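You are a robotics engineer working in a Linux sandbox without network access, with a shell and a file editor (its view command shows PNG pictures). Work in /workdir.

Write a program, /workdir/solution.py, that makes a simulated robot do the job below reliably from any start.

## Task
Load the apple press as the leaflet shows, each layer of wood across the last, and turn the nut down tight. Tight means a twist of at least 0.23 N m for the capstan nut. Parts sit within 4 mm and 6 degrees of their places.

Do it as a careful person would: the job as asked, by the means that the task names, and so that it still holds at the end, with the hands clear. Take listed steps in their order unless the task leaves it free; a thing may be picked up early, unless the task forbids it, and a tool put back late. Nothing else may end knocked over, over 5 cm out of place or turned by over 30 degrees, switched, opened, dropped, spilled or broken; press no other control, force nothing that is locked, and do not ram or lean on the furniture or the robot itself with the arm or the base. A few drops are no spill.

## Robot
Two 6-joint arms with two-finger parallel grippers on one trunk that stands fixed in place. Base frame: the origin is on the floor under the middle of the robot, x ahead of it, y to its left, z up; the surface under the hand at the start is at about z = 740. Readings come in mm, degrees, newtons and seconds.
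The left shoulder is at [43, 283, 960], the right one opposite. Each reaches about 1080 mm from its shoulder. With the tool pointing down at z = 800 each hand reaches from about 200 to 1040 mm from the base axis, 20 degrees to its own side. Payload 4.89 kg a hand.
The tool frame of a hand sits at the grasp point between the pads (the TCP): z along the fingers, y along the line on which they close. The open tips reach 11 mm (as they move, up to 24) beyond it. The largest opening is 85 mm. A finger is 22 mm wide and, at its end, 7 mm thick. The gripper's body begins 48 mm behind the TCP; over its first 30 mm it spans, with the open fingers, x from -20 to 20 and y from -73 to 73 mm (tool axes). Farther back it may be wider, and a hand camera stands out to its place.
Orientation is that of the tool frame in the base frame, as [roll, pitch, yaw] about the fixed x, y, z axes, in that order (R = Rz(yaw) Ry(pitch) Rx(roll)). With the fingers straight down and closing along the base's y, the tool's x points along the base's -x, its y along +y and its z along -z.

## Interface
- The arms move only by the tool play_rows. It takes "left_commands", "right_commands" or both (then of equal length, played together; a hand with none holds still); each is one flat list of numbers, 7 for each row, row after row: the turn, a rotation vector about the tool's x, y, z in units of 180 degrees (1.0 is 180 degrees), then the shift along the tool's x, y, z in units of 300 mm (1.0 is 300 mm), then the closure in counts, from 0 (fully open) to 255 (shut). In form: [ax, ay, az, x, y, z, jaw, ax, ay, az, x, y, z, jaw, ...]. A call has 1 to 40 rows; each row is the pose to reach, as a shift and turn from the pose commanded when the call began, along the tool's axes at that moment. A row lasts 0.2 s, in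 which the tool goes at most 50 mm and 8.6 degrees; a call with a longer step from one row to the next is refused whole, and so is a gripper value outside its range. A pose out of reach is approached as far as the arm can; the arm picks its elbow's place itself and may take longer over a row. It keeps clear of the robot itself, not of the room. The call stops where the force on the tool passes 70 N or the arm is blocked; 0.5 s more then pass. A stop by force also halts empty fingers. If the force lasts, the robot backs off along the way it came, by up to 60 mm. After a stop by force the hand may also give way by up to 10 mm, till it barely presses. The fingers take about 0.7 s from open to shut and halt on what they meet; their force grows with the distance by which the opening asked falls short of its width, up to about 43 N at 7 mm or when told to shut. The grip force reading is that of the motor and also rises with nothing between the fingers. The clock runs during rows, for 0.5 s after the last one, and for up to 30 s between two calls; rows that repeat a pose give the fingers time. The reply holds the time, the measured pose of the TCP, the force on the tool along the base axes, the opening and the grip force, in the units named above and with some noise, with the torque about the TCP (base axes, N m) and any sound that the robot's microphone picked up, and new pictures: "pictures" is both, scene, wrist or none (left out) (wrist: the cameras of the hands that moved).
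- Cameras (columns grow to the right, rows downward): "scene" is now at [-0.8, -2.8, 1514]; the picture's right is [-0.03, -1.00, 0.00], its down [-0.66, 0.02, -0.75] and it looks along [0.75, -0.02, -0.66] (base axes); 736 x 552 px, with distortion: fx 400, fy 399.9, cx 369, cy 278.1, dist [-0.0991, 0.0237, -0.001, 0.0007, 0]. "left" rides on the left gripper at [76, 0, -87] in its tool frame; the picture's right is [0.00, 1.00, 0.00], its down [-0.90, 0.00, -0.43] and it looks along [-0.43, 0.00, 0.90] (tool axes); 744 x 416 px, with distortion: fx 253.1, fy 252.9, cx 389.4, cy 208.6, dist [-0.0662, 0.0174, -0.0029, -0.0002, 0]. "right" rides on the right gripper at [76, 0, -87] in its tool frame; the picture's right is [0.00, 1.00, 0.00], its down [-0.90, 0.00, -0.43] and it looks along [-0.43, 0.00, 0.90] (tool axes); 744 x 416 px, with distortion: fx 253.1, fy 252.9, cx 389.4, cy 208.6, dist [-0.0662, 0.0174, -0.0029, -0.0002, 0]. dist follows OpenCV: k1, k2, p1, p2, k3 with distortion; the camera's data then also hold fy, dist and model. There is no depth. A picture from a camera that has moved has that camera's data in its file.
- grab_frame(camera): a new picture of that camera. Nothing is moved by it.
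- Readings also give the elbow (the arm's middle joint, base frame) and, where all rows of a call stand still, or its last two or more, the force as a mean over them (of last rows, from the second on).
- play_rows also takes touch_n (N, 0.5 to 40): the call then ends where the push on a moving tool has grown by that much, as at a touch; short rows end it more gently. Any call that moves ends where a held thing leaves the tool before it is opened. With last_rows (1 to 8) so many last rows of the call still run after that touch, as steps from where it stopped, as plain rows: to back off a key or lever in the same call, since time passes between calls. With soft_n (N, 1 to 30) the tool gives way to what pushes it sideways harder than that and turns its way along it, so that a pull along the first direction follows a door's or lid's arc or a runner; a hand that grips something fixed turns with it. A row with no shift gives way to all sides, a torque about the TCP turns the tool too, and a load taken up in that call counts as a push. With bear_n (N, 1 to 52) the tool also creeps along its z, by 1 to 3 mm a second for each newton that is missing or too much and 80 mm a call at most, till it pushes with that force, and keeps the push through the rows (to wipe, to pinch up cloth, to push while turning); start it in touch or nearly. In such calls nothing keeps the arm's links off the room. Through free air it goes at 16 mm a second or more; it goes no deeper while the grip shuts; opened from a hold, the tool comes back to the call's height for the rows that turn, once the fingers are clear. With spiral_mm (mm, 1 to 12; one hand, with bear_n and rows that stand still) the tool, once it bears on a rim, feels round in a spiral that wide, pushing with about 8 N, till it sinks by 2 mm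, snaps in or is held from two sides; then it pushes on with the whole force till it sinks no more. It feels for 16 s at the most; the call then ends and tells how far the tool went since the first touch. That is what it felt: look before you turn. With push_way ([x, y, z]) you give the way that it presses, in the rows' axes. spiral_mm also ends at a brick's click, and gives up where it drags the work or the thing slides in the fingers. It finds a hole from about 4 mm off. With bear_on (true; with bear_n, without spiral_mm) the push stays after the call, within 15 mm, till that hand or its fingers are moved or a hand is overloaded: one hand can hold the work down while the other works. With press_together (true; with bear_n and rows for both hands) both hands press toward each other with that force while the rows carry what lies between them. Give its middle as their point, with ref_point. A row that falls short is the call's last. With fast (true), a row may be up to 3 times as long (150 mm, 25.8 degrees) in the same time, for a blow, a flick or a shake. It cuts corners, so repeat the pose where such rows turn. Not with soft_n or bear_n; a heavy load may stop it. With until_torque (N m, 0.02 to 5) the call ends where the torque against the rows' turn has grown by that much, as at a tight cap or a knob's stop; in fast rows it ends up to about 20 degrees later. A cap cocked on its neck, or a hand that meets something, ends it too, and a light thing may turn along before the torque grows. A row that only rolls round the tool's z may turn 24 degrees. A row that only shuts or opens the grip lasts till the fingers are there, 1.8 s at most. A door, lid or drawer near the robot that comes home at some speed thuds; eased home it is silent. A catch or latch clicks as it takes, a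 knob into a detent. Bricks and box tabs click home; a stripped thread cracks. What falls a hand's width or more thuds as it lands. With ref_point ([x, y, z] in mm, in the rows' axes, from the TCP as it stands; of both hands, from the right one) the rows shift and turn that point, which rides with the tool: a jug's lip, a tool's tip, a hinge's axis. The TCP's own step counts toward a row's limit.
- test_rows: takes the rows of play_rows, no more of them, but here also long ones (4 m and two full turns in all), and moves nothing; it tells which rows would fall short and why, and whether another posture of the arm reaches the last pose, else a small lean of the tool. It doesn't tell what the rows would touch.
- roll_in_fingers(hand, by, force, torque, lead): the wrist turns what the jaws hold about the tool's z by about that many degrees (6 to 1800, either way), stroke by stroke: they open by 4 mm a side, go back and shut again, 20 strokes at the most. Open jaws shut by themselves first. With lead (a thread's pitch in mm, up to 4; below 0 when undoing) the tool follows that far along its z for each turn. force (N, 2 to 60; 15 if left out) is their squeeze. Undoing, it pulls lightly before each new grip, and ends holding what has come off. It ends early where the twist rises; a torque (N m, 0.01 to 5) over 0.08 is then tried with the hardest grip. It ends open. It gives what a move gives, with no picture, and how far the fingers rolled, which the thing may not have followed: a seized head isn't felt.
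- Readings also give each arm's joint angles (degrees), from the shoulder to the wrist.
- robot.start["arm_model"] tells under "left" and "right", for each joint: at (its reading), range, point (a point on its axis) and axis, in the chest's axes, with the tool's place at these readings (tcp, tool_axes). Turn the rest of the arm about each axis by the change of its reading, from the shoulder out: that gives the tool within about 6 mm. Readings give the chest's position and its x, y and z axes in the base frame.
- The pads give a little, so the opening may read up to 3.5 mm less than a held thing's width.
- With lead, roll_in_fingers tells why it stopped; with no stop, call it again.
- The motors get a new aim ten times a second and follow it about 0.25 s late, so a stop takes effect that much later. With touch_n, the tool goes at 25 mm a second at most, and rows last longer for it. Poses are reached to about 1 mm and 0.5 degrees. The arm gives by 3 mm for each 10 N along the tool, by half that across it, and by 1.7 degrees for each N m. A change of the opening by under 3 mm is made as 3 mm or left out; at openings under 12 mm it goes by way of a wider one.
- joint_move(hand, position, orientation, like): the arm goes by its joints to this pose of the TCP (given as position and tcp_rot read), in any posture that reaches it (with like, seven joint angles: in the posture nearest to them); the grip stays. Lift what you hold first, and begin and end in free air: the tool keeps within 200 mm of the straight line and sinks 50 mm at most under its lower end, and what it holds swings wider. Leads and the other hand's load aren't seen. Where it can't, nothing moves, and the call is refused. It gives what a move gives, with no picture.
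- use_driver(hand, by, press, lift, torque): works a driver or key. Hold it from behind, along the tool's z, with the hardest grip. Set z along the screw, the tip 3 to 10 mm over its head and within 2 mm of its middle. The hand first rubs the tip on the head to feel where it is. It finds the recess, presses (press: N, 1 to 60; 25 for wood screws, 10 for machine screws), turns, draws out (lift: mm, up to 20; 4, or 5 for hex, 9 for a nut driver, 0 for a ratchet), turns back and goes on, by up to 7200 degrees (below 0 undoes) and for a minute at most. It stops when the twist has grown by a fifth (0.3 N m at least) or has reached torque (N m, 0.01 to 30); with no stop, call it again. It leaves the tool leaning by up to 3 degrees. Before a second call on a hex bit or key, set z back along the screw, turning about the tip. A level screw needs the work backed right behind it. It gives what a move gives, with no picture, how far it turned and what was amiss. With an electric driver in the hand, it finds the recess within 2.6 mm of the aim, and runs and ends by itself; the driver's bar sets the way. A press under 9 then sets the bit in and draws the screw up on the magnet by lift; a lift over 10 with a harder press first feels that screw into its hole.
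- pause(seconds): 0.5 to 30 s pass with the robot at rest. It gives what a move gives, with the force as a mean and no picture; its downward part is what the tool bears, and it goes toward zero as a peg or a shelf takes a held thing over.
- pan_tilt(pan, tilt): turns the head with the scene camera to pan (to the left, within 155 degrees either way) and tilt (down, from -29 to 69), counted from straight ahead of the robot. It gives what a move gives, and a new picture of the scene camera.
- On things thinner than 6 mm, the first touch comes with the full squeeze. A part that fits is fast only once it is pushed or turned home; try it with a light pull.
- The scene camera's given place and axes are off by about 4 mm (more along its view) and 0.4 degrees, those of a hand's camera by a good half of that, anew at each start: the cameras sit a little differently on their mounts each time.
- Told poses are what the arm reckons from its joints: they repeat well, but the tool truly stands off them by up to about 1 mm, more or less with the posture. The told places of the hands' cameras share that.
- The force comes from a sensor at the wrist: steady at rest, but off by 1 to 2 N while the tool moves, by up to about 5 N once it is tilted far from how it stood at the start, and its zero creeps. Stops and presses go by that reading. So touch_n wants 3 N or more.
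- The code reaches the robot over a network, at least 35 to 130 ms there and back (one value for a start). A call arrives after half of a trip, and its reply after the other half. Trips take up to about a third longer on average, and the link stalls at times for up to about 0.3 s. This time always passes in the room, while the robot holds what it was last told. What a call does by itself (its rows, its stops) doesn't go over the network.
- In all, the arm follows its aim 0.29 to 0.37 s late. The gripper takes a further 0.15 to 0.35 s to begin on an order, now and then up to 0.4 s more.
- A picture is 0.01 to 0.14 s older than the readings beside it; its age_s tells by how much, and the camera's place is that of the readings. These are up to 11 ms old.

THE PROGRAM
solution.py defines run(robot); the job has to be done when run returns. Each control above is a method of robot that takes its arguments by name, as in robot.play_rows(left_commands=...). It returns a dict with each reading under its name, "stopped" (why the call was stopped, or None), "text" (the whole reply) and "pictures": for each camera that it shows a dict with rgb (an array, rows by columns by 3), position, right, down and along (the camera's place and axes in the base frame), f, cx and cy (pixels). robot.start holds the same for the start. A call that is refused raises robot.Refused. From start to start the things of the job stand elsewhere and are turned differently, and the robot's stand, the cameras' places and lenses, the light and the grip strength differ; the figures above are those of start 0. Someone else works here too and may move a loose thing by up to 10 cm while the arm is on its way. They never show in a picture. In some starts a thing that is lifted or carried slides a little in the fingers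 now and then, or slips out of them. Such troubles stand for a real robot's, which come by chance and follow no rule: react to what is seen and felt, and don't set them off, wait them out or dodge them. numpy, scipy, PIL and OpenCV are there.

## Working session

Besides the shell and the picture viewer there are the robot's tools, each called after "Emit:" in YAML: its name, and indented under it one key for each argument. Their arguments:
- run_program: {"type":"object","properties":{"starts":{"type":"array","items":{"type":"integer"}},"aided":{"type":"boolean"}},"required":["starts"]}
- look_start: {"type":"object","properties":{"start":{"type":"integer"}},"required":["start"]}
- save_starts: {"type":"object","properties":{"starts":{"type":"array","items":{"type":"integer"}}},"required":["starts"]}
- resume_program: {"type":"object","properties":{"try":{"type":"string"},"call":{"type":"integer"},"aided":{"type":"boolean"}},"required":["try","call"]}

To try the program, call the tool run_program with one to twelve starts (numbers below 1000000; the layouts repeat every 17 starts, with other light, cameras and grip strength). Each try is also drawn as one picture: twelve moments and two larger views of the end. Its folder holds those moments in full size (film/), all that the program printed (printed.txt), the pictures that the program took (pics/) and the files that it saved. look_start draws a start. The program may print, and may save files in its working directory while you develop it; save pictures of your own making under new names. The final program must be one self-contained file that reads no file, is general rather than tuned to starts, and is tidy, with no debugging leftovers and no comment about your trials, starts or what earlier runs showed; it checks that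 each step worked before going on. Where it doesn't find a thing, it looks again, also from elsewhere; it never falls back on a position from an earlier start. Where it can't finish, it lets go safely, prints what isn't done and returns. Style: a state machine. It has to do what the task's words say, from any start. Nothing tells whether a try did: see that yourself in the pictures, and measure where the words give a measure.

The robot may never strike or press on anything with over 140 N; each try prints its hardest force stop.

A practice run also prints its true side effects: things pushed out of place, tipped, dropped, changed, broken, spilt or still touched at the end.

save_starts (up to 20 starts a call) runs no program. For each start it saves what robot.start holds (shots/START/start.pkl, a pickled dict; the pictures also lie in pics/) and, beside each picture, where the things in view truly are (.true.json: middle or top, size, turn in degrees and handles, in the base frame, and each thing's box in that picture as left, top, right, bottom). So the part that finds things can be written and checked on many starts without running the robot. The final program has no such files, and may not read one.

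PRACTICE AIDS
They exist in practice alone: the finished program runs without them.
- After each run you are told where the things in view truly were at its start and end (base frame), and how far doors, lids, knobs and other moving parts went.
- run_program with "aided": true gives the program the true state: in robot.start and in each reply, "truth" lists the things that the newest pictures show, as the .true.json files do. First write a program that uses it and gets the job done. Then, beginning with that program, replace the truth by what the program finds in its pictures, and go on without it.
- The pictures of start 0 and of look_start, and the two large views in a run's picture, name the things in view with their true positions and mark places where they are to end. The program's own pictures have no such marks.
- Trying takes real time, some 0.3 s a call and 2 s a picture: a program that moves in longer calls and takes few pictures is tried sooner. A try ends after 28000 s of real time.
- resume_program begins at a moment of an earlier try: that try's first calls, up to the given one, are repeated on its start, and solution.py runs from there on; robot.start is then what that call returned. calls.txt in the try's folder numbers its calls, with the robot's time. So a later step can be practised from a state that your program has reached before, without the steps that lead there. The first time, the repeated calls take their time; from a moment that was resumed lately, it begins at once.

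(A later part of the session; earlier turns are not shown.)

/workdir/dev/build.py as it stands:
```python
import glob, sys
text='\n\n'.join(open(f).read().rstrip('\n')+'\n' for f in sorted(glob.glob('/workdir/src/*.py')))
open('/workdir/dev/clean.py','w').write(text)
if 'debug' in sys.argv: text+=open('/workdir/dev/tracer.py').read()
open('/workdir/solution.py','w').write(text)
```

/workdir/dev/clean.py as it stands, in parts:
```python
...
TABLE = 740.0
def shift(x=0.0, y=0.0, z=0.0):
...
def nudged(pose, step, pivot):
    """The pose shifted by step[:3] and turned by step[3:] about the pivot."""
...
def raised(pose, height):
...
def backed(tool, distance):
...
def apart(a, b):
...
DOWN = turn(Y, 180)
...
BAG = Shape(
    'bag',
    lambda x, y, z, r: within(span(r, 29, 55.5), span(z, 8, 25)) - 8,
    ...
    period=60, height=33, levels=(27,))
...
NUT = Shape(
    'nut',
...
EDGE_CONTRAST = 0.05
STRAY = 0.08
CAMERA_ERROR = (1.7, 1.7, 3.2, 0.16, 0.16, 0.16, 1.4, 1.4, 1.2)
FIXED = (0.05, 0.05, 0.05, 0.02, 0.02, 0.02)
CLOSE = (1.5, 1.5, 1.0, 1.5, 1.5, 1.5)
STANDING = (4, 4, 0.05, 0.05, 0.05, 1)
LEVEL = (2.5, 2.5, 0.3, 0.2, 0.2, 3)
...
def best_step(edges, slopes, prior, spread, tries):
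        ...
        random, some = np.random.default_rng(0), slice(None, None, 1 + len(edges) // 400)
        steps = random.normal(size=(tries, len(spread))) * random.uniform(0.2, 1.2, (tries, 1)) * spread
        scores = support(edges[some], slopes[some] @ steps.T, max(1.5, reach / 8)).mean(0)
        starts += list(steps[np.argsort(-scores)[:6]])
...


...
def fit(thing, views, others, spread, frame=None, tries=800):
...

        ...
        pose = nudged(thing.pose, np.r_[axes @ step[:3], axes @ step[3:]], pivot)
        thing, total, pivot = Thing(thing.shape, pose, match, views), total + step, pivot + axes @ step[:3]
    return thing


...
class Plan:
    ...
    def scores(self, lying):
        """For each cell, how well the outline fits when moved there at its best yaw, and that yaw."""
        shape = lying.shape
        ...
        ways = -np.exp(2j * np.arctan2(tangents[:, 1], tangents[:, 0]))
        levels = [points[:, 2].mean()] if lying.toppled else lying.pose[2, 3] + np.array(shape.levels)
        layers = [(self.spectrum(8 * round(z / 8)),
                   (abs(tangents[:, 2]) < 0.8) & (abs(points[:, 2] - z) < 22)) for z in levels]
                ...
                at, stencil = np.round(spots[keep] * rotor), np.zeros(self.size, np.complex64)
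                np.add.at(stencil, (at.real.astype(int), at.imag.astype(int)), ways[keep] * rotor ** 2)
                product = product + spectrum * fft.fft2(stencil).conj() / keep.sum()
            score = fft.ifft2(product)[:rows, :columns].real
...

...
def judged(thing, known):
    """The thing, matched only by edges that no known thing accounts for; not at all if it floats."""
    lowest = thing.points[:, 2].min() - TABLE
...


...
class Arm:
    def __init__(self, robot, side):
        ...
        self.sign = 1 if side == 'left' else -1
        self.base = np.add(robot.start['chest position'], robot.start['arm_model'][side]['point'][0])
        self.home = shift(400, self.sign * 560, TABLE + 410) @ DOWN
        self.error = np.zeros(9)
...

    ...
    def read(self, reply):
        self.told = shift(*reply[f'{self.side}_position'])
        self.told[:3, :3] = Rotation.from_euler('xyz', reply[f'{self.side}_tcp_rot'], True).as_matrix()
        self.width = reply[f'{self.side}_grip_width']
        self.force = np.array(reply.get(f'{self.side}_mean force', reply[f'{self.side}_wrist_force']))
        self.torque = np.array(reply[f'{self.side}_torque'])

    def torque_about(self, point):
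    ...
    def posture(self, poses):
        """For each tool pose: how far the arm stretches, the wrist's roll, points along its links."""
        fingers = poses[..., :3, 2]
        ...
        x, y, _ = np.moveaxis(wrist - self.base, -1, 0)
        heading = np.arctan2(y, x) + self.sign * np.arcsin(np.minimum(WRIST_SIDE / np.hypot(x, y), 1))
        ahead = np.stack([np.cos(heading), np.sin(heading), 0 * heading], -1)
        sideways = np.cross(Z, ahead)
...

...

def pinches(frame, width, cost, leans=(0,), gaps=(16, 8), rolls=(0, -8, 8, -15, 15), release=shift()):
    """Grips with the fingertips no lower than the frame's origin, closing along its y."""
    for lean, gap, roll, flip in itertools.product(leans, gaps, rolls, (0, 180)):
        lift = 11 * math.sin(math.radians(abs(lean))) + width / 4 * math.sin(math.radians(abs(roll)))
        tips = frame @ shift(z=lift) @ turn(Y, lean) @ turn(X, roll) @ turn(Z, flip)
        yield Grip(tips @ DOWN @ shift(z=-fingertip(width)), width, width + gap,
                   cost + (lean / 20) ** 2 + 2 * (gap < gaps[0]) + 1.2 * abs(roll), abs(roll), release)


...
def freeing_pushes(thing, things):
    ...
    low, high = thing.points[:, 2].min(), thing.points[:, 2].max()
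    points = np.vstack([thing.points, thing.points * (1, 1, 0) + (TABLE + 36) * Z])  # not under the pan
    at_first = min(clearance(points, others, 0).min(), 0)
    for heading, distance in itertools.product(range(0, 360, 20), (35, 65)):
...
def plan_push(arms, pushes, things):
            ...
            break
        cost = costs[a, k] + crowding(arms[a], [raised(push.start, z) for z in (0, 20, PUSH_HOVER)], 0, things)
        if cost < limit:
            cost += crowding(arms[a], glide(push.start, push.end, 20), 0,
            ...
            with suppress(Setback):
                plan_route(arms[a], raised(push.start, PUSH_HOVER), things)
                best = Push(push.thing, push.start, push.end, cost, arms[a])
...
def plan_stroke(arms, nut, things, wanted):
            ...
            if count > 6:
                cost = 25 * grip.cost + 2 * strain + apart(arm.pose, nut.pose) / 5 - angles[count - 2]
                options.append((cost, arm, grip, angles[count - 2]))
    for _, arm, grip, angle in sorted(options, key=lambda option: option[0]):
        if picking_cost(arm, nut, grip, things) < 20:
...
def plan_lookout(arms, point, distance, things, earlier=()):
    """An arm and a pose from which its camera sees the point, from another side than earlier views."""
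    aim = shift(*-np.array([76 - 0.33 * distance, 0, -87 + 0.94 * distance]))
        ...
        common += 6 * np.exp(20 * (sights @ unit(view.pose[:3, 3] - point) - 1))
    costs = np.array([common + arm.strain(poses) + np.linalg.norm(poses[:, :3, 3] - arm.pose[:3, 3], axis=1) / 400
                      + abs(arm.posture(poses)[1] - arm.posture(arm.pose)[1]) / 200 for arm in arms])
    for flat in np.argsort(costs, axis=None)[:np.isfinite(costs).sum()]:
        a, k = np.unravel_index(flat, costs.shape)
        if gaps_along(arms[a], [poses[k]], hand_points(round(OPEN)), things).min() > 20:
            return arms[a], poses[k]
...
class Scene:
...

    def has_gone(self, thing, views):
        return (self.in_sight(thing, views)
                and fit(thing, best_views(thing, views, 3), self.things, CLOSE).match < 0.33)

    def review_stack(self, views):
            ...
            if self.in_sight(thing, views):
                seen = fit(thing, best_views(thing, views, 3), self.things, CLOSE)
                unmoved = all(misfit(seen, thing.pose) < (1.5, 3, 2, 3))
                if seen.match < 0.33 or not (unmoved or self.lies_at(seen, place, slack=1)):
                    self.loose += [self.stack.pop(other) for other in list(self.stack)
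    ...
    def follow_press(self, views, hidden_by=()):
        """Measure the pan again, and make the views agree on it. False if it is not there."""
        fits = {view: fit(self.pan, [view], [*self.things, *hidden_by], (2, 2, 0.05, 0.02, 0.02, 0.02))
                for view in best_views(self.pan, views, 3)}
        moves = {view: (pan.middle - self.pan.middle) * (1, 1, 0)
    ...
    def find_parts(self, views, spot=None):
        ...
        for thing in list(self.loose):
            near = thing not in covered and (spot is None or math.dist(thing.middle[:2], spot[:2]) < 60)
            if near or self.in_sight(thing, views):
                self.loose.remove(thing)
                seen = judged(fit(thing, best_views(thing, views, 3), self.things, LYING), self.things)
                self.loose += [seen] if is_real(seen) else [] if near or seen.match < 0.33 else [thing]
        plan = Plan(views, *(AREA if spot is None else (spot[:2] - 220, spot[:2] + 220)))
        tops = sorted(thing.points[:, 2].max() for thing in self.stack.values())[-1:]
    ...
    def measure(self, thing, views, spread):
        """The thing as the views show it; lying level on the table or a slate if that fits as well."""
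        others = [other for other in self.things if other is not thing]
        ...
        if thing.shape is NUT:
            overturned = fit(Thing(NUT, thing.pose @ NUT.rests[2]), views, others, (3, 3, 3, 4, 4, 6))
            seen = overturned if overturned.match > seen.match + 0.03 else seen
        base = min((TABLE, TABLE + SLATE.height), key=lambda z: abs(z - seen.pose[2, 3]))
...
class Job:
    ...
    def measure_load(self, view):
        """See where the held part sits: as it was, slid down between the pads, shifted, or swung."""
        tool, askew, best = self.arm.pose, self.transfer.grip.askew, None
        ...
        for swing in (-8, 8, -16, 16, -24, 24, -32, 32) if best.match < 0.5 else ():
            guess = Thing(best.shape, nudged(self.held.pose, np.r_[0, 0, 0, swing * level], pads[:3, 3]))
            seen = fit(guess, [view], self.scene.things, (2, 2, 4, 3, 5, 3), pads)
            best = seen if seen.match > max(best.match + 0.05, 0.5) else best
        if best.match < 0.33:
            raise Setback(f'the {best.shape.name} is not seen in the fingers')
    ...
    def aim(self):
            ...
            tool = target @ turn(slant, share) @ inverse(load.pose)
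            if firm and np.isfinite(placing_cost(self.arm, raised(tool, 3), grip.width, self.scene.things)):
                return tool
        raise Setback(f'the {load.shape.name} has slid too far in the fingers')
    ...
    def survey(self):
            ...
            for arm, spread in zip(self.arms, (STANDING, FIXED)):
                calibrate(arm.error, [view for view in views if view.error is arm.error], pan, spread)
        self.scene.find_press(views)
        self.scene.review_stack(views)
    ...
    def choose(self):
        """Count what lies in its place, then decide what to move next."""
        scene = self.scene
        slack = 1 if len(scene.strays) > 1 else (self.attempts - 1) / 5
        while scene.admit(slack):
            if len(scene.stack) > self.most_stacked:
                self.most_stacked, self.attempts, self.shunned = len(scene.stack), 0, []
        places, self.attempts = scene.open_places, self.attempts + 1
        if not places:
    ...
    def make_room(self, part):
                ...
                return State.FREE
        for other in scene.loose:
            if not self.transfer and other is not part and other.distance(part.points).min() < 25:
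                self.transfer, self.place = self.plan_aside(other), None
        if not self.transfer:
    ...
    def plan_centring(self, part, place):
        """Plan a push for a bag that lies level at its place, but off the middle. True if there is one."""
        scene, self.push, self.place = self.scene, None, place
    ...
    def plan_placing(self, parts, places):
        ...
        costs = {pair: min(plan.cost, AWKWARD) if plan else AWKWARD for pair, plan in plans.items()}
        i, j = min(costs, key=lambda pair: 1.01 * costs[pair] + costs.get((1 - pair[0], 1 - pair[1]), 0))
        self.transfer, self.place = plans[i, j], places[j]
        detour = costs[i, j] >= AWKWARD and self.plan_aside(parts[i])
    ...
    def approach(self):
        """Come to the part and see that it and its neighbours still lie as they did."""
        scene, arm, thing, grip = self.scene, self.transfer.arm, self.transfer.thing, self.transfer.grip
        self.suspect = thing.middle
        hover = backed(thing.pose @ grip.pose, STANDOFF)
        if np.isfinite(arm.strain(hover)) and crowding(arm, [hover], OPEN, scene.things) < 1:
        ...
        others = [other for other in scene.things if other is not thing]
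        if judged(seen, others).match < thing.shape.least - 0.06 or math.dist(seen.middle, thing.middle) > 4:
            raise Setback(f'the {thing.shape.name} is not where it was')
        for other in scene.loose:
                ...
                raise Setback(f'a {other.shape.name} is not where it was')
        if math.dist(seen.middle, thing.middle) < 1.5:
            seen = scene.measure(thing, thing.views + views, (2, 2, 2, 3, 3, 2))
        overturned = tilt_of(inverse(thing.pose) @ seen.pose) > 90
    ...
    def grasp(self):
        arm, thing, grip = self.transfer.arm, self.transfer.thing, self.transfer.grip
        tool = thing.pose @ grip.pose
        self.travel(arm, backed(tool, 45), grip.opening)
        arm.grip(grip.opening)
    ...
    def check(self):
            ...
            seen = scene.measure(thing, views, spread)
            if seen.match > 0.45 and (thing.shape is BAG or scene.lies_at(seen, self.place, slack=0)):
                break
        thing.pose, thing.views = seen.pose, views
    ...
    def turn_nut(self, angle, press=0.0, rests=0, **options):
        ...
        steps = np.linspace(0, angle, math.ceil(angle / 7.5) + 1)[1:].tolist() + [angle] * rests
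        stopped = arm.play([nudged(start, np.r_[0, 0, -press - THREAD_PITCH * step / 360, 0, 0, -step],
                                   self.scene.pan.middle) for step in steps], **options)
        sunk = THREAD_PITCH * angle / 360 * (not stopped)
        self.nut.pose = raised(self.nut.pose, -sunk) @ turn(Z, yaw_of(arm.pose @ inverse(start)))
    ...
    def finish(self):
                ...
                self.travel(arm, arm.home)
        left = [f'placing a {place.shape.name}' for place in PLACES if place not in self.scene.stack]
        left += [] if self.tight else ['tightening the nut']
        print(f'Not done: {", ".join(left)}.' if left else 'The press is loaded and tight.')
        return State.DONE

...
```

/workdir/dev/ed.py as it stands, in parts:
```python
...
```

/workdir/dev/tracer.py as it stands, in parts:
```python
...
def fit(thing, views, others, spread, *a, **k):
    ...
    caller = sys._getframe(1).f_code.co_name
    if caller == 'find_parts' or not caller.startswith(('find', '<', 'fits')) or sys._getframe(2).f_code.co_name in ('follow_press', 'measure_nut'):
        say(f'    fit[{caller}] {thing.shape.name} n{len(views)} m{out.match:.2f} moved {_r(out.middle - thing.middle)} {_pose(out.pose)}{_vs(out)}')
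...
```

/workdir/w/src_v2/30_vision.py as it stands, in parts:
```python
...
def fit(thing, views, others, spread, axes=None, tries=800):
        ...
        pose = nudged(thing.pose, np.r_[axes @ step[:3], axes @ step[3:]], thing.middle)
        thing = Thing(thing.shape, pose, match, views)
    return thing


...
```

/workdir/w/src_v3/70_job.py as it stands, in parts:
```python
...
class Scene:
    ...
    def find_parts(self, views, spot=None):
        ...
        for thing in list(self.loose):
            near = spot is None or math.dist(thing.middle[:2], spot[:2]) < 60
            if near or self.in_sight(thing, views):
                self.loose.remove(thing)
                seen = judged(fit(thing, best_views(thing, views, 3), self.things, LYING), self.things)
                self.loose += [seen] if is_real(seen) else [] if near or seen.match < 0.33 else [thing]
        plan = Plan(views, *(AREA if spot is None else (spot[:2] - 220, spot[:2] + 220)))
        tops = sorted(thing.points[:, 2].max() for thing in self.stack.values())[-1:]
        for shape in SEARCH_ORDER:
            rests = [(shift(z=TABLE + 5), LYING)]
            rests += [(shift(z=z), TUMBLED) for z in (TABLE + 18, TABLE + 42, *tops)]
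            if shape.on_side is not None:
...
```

```bash
cd /workdir; cp -r src w/src_v5; PYTHONPATH=dev python3 - <<'E'
from ed import sub
sub(30,('''        steps = random.normal(size=(tries, len(spread))) * random.uniform(0.2, 1.2, (tries, 1)) * spread
''','''        steps = random.normal(size=(tries, len(spread))) * spread
        steps *= random.uniform(0.2, 1.2, (tries, 1))
'''),
('''        thing, total, pivot = Thing(thing.shape, pose, match, views), total + step, pivot + axes @ step[:3]
''','''        thing = Thing(thing.shape, pose, match, views)
        total, pivot = total + step, pivot + axes @ step[:3]
'''))
sub(40,('"""For each cell, how well the outline fits when moved there at its best yaw, and that yaw."""','"""For each cell, how well the outline fits there at its best yaw, and that yaw."""'),
('''        levels = [points[:, 2].mean()] if lying.toppled else lying.pose[2, 3] + np.array(shape.levels)
''','''        levels = [points[:, 2].mean()] if lying.toppled else np.add(shape.levels, lying.pose[2, 3])
'''),
('''                np.add.at(stencil, (at.real.astype(int), at.imag.astype(int)), ways[keep] * rotor ** 2)
''','''                index = at.real.astype(int), at.imag.astype(int)
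                np.add.at(stencil, index, ways[keep] * rotor ** 2)
'''),
('"""The thing, matched only by edges that no known thing accounts for; not at all if it floats."""','"""The thing, matched only by edges that no known thing explains; not at all if it floats."""'))
sub(50,('''        self.base = np.add(robot.start['chest position'], robot.start['arm_model'][side]['point'][0])
''','''        shoulder = robot.start['arm_model'][side]['point'][0]
        self.base = np.add(robot.start['chest position'], shoulder)
'''),
('''        self.told = shift(*reply[f'{self.side}_position'])
        self.told[:3, :3] = Rotation.from_euler('xyz', reply[f'{self.side}_tcp_rot'], True).as_matrix()
        self.width = reply[f'{self.side}_grip_width']
        self.force = np.array(reply.get(f'{self.side}_mean force', reply[f'{self.side}_wrist_force']))
        self.torque = np.array(reply[f'{self.side}_torque'])
''','''        side = self.side
        self.told = shift(*reply[f'{side}_position'])
        self.told[:3, :3] = Rotation.from_euler('xyz', reply[f'{side}_tcp_rot'], True).as_matrix()
        self.width = reply[f'{side}_grip_width']
        self.force = np.array(reply.get(f'{side}_mean force', reply[f'{side}_wrist_force']))
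        self.torque = np.array(reply[f'{side}_torque'])
'''),
('''"""For each tool pose: how far the arm stretches, the wrist's roll, points along its links."""''','''"""For each tool pose: the arm's stretch, the wrist's roll, points along the links."""'''),
('''        heading = np.arctan2(y, x) + self.sign * np.arcsin(np.minimum(WRIST_SIDE / np.hypot(x, y), 1))
''','''        aside = np.arcsin(np.minimum(WRIST_SIDE / np.hypot(x, y), 1))
        heading = np.arctan2(y, x) + self.sign * aside
'''))
sub(60,('''def pinches(frame, width, cost, leans=(0,), gaps=(16, 8), rolls=(0, -8, 8, -15, 15), release=shift()):
''','''def pinches(frame, width, cost, leans=(0,), gaps=(16, 8), rolls=(0, -8, 8, -15, 15),
            release=shift()):
'''),
('''        lift = 11 * math.sin(math.radians(abs(lean))) + width / 4 * math.sin(math.radians(abs(roll)))
''','''        lift = np.dot((11, width / 4), np.sin(np.radians(np.abs((lean, roll)))))
'''),
('''        yield Grip(tips @ DOWN @ shift(z=-fingertip(width)), width, width + gap,
                   cost + (lean / 20) ** 2 + 2 * (gap < gaps[0]) + 1.2 * abs(roll), abs(roll), release)
''','''        extra = (lean / 20) ** 2 + 2 * (gap < gaps[0]) + 1.2 * abs(roll)
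        yield Grip(backed(tips @ DOWN, fingertip(width)), width, width + gap, cost + extra,
                   abs(roll), release)
'''),
('''    points = np.vstack([thing.points, thing.points * (1, 1, 0) + (TABLE + 36) * Z])  # not under the pan
''','''    at_pan_height = thing.points * (1, 1, 0) + (TABLE + 36) * Z  # keeps it from going under the pan
    points = np.vstack([thing.points, at_pan_height])
'''),
('''        cost = costs[a, k] + crowding(arms[a], [raised(push.start, z) for z in (0, 20, PUSH_HOVER)], 0, things)
''','''        way_in = [raised(push.start, height) for height in (0, 20, PUSH_HOVER)]
        cost = costs[a, k] + crowding(arms[a], way_in, 0, things)
'''),
('plan_route(arms[a], raised(push.start, PUSH_HOVER), things)','plan_route(arms[a], way_in[-1], things)'),
('''                cost = 25 * grip.cost + 2 * strain + apart(arm.pose, nut.pose) / 5 - angles[count - 2]
                options.append((cost, arm, grip, angles[count - 2]))
''','''                cost = 25 * grip.cost + 2 * strain + apart(arm.pose, nut.pose) / 5
                options.append((cost - angles[count - 2], arm, grip, angles[count - 2]))
'''),
('"""An arm and a pose from which its camera sees the point, from another side than earlier views."""','"""An arm and a pose from which its camera sees the point, unlike the earlier views."""'),
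('''    costs = np.array([common + arm.strain(poses) + np.linalg.norm(poses[:, :3, 3] - arm.pose[:3, 3], axis=1) / 400
                      + abs(arm.posture(poses)[1] - arm.posture(arm.pose)[1]) / 200 for arm in arms])
''','''    costs = np.array([common + arm.strain(poses)
                      + np.linalg.norm(poses[:, :3, 3] - arm.pose[:3, 3], axis=1) / 400
                      + abs(arm.posture(poses)[1] - arm.posture(arm.pose)[1]) / 200
                      for arm in arms])
'''))
sub(70,('''        fits = {view: fit(self.pan, [view], [*self.things, *hidden_by], (2, 2, 0.05, 0.02, 0.02, 0.02))
''','''        fits = {view: fit(self.pan, [view], [*self.things, *hidden_by], SLIDING)
'''),
('''    def has_gone(self, thing, views):
        return (self.in_sight(thing, views)
                and fit(thing, best_views(thing, views, 3), self.things, CLOSE).match < 0.33)
''','''    def refit(self, thing, views, spread):
        return fit(thing, best_views(thing, views, 3), self.things, spread)

    def has_gone(self, thing, views):
        return self.in_sight(thing, views) and self.refit(thing, views, CLOSE).match < ABSENT
'''),
('''                seen = fit(thing, best_views(thing, views, 3), self.things, CLOSE)
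''','''                seen = self.refit(thing, views, CLOSE)
'''),
('if seen.match < 0.33 or not (unmoved','if seen.match < ABSENT or not (unmoved'),
('''            near = thing not in covered and (spot is None or math.dist(thing.middle[:2], spot[:2]) < 60)
            if near or self.in_sight(thing, views):
                self.loose.remove(thing)
                seen = judged(fit(thing, best_views(thing, views, 3), self.things, LYING), self.things)
                self.loose += [seen] if is_real(seen) else [] if near or seen.match < 0.33 else [thing]
''','''            near = spot is None or math.dist(thing.middle[:2], spot[:2]) < 60
            due = near and thing not in covered
            if due or self.in_sight(thing, views):
                self.loose.remove(thing)
                seen = judged(self.refit(thing, views, LYING), self.things)
                if is_real(seen):
                    self.loose.append(seen)
                elif not due and seen.match >= ABSENT:
                    self.loose.append(thing)
'''),
('"""The thing as the views show it; lying level on the table or a slate if that fits as well."""','"""The thing as the views show it; level on the table or a slate if that fits as well."""'),
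('''            overturned = fit(Thing(NUT, thing.pose @ NUT.rests[2]), views, others, (3, 3, 3, 4, 4, 6))
''','''            overturned = Thing(NUT, thing.pose @ NUT.rests[2])
            overturned = fit(overturned, views, others, (3, 3, 3, 4, 4, 6))
'''),
('"""See where the held part sits: as it was, slid down between the pads, shifted, or swung."""','"""See where the held part sits: as it was, slid down between the pads, shifted or swung."""'),
('''            guess = Thing(best.shape, nudged(self.held.pose, np.r_[0, 0, 0, swing * level], pads[:3, 3]))
            seen = fit(guess, [view], self.scene.things, (2, 2, 4, 3, 5, 3), pads)
''','''            swung = nudged(self.held.pose, np.r_[0, 0, 0, swing * level], pads[:3, 3])
            seen = fit(Thing(best.shape, swung), [view], self.scene.things, (2, 2, 4, 3, 5, 3), pads)
'''),
('if best.match < 0.33:','if best.match < ABSENT:'),
('''            if firm and np.isfinite(placing_cost(self.arm, raised(tool, 3), grip.width, self.scene.things)):
''','''            cost = placing_cost(self.arm, raised(tool, 3), grip.width, self.scene.things)
            if firm and np.isfinite(cost):
'''),
('''                calibrate(arm.error, [view for view in views if view.error is arm.error], pan, spread)
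''','''                own = [view for view in views if view.error is arm.error]
                calibrate(arm.error, own, pan, spread)
'''),
('"""Plan a push for a bag that lies level at its place, but off the middle. True if there is one."""','"""Plan a push for a bag that lies off the middle of its place. True if there is one."""'),
('''        scene = self.scene
        plans = {(i, j): plan_transfer(self.arms, part, lookalikes(part.shape, scene.frame @ place.pose),
                                       OVER_SPINDLE + 10, scene.things, self.shunned)
                 for i, part in enumerate(parts) for j, place in enumerate(places)}
''','''        scene = self.scene
        targets = [lookalikes(place.shape, scene.frame @ place.pose) for place in places]
        plans = {(i, j): plan_transfer(self.arms, part, targets[j], OVER_SPINDLE + 10,
                                       scene.things, self.shunned)
                 for i, part in enumerate(parts) for j in range(len(places))}
'''),
('''        i, j = min(costs, key=lambda pair: 1.01 * costs[pair] + costs.get((1 - pair[0], 1 - pair[1]), 0))
''','''        with_twin = {(i, j): 1.01 * costs[i, j] + costs.get((1 - i, 1 - j), 0) for i, j in costs}
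        i, j = min(with_twin, key=with_twin.get)
'''),
('''        scene, arm, thing, grip = self.scene, self.transfer.arm, self.transfer.thing, self.transfer.grip
        self.suspect = thing.middle
''','''        arm, thing, grip = self.transfer.arm, self.transfer.thing, self.transfer.grip
        scene, self.suspect = self.scene, thing.middle
'''),
('''        if judged(seen, others).match < thing.shape.least - 0.06 or math.dist(seen.middle, thing.middle) > 4:
''','''        drift = math.dist(seen.middle, thing.middle)
        if judged(seen, others).match < thing.shape.least - 0.06 or drift > 4:
'''),
('''        for other in scene.loose:
            if self.attempts < 3 and apart(other.pose, thing.pose) < 260 and scene.has_gone(other, views):
''','''        for other in scene.loose if self.attempts < 3 else ():
            if apart(other.pose, thing.pose) < 260 and scene.has_gone(other, views):
'''),
('        if math.dist(seen.middle, thing.middle) < 1.5:\n','        if drift < 1.5:\n'),
('''            if seen.match > 0.45 and (thing.shape is BAG or scene.lies_at(seen, self.place, slack=0)):
''','''            plain = thing.shape is BAG or scene.lies_at(seen, self.place, slack=0)
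            if plain and seen.match > 0.45:
'''),
('''        stopped = arm.play([nudged(start, np.r_[0, 0, -press - THREAD_PITCH * step / 360, 0, 0, -step],
                                   self.scene.pan.middle) for step in steps], **options)
''','''        helix = [np.r_[0, 0, -press - THREAD_PITCH * step / 360, 0, 0, -step] for step in steps]
        stopped = arm.play([nudged(start, step, self.scene.pan.middle) for step in helix], **options)
'''),
('''        left = [f'placing a {place.shape.name}' for place in PLACES if place not in self.scene.stack]
        left += [] if self.tight else ['tightening the nut']
        print(f'Not done: {", ".join(left)}.' if left else 'The press is loaded and tight.')
''','''        undone = [f'placing a {place.shape.name}' for place in PLACES
                  if place not in self.scene.stack]
        undone += [] if self.tight else ['tightening the nut']
        print(f'Not done: {", ".join(undone)}.' if undone else 'The press is loaded and tight.')
'''))
sub(30,('STRAY = 0.08\n','STRAY = 0.08\nABSENT = 0.33  # the match below which a thing is plainly not there\n\n# Spreads: the likely error along and about three axes; the camera\'s also has the arm\'s offset.\n'),
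('STANDING = (4,','SLIDING = (2, 2, 0.05, 0.02, 0.02, 0.02)\nSTANDING = (4,'))
E
for f in src/*.py; do awk -v f=$f 'length>100{print substr(f,5,2)":"NR":"length": "$0}' $f; done; sed -i "s/caller == 'find_parts' or/caller == 'refit' or/" dev/tracer.py; python3 dev/build.py
```

```text
70:324:101:             seen = fit(Thing(best.shape, swung), [view], self.scene.things, (2, 2, 4, 3, 5, 3), pads)
70:666:101:         stopped = arm.play([nudged(start, step, self.scene.pan.middle) for step in helix], **options)
```

```bash
cd /workdir && ls && wc -l src/*.py solution.py && awk 'length>100 {print FILENAME": "FNR": "$0}' src/*.py
```

```text
dev
pics
runs
shots
solution.py
src
start0
w
    90 src/10_head.py
   250 src/20_shapes.py
   226 src/30_vision.py
   188 src/40_search.py
   148 src/50_arm.py
   304 src/60_plan.py
   737 src/70_job.py
  1955 solution.py
  3898 total
src/70_job.py: 324:             seen = fit(Thing(best.shape, swung), [view], self.scene.things, (2, 2, 4, 3, 5, 3), pads)
src/70_job.py: 666:         stopped = arm.play([nudged(start, step, self.scene.pan.middle) for step in helix], **options)
```

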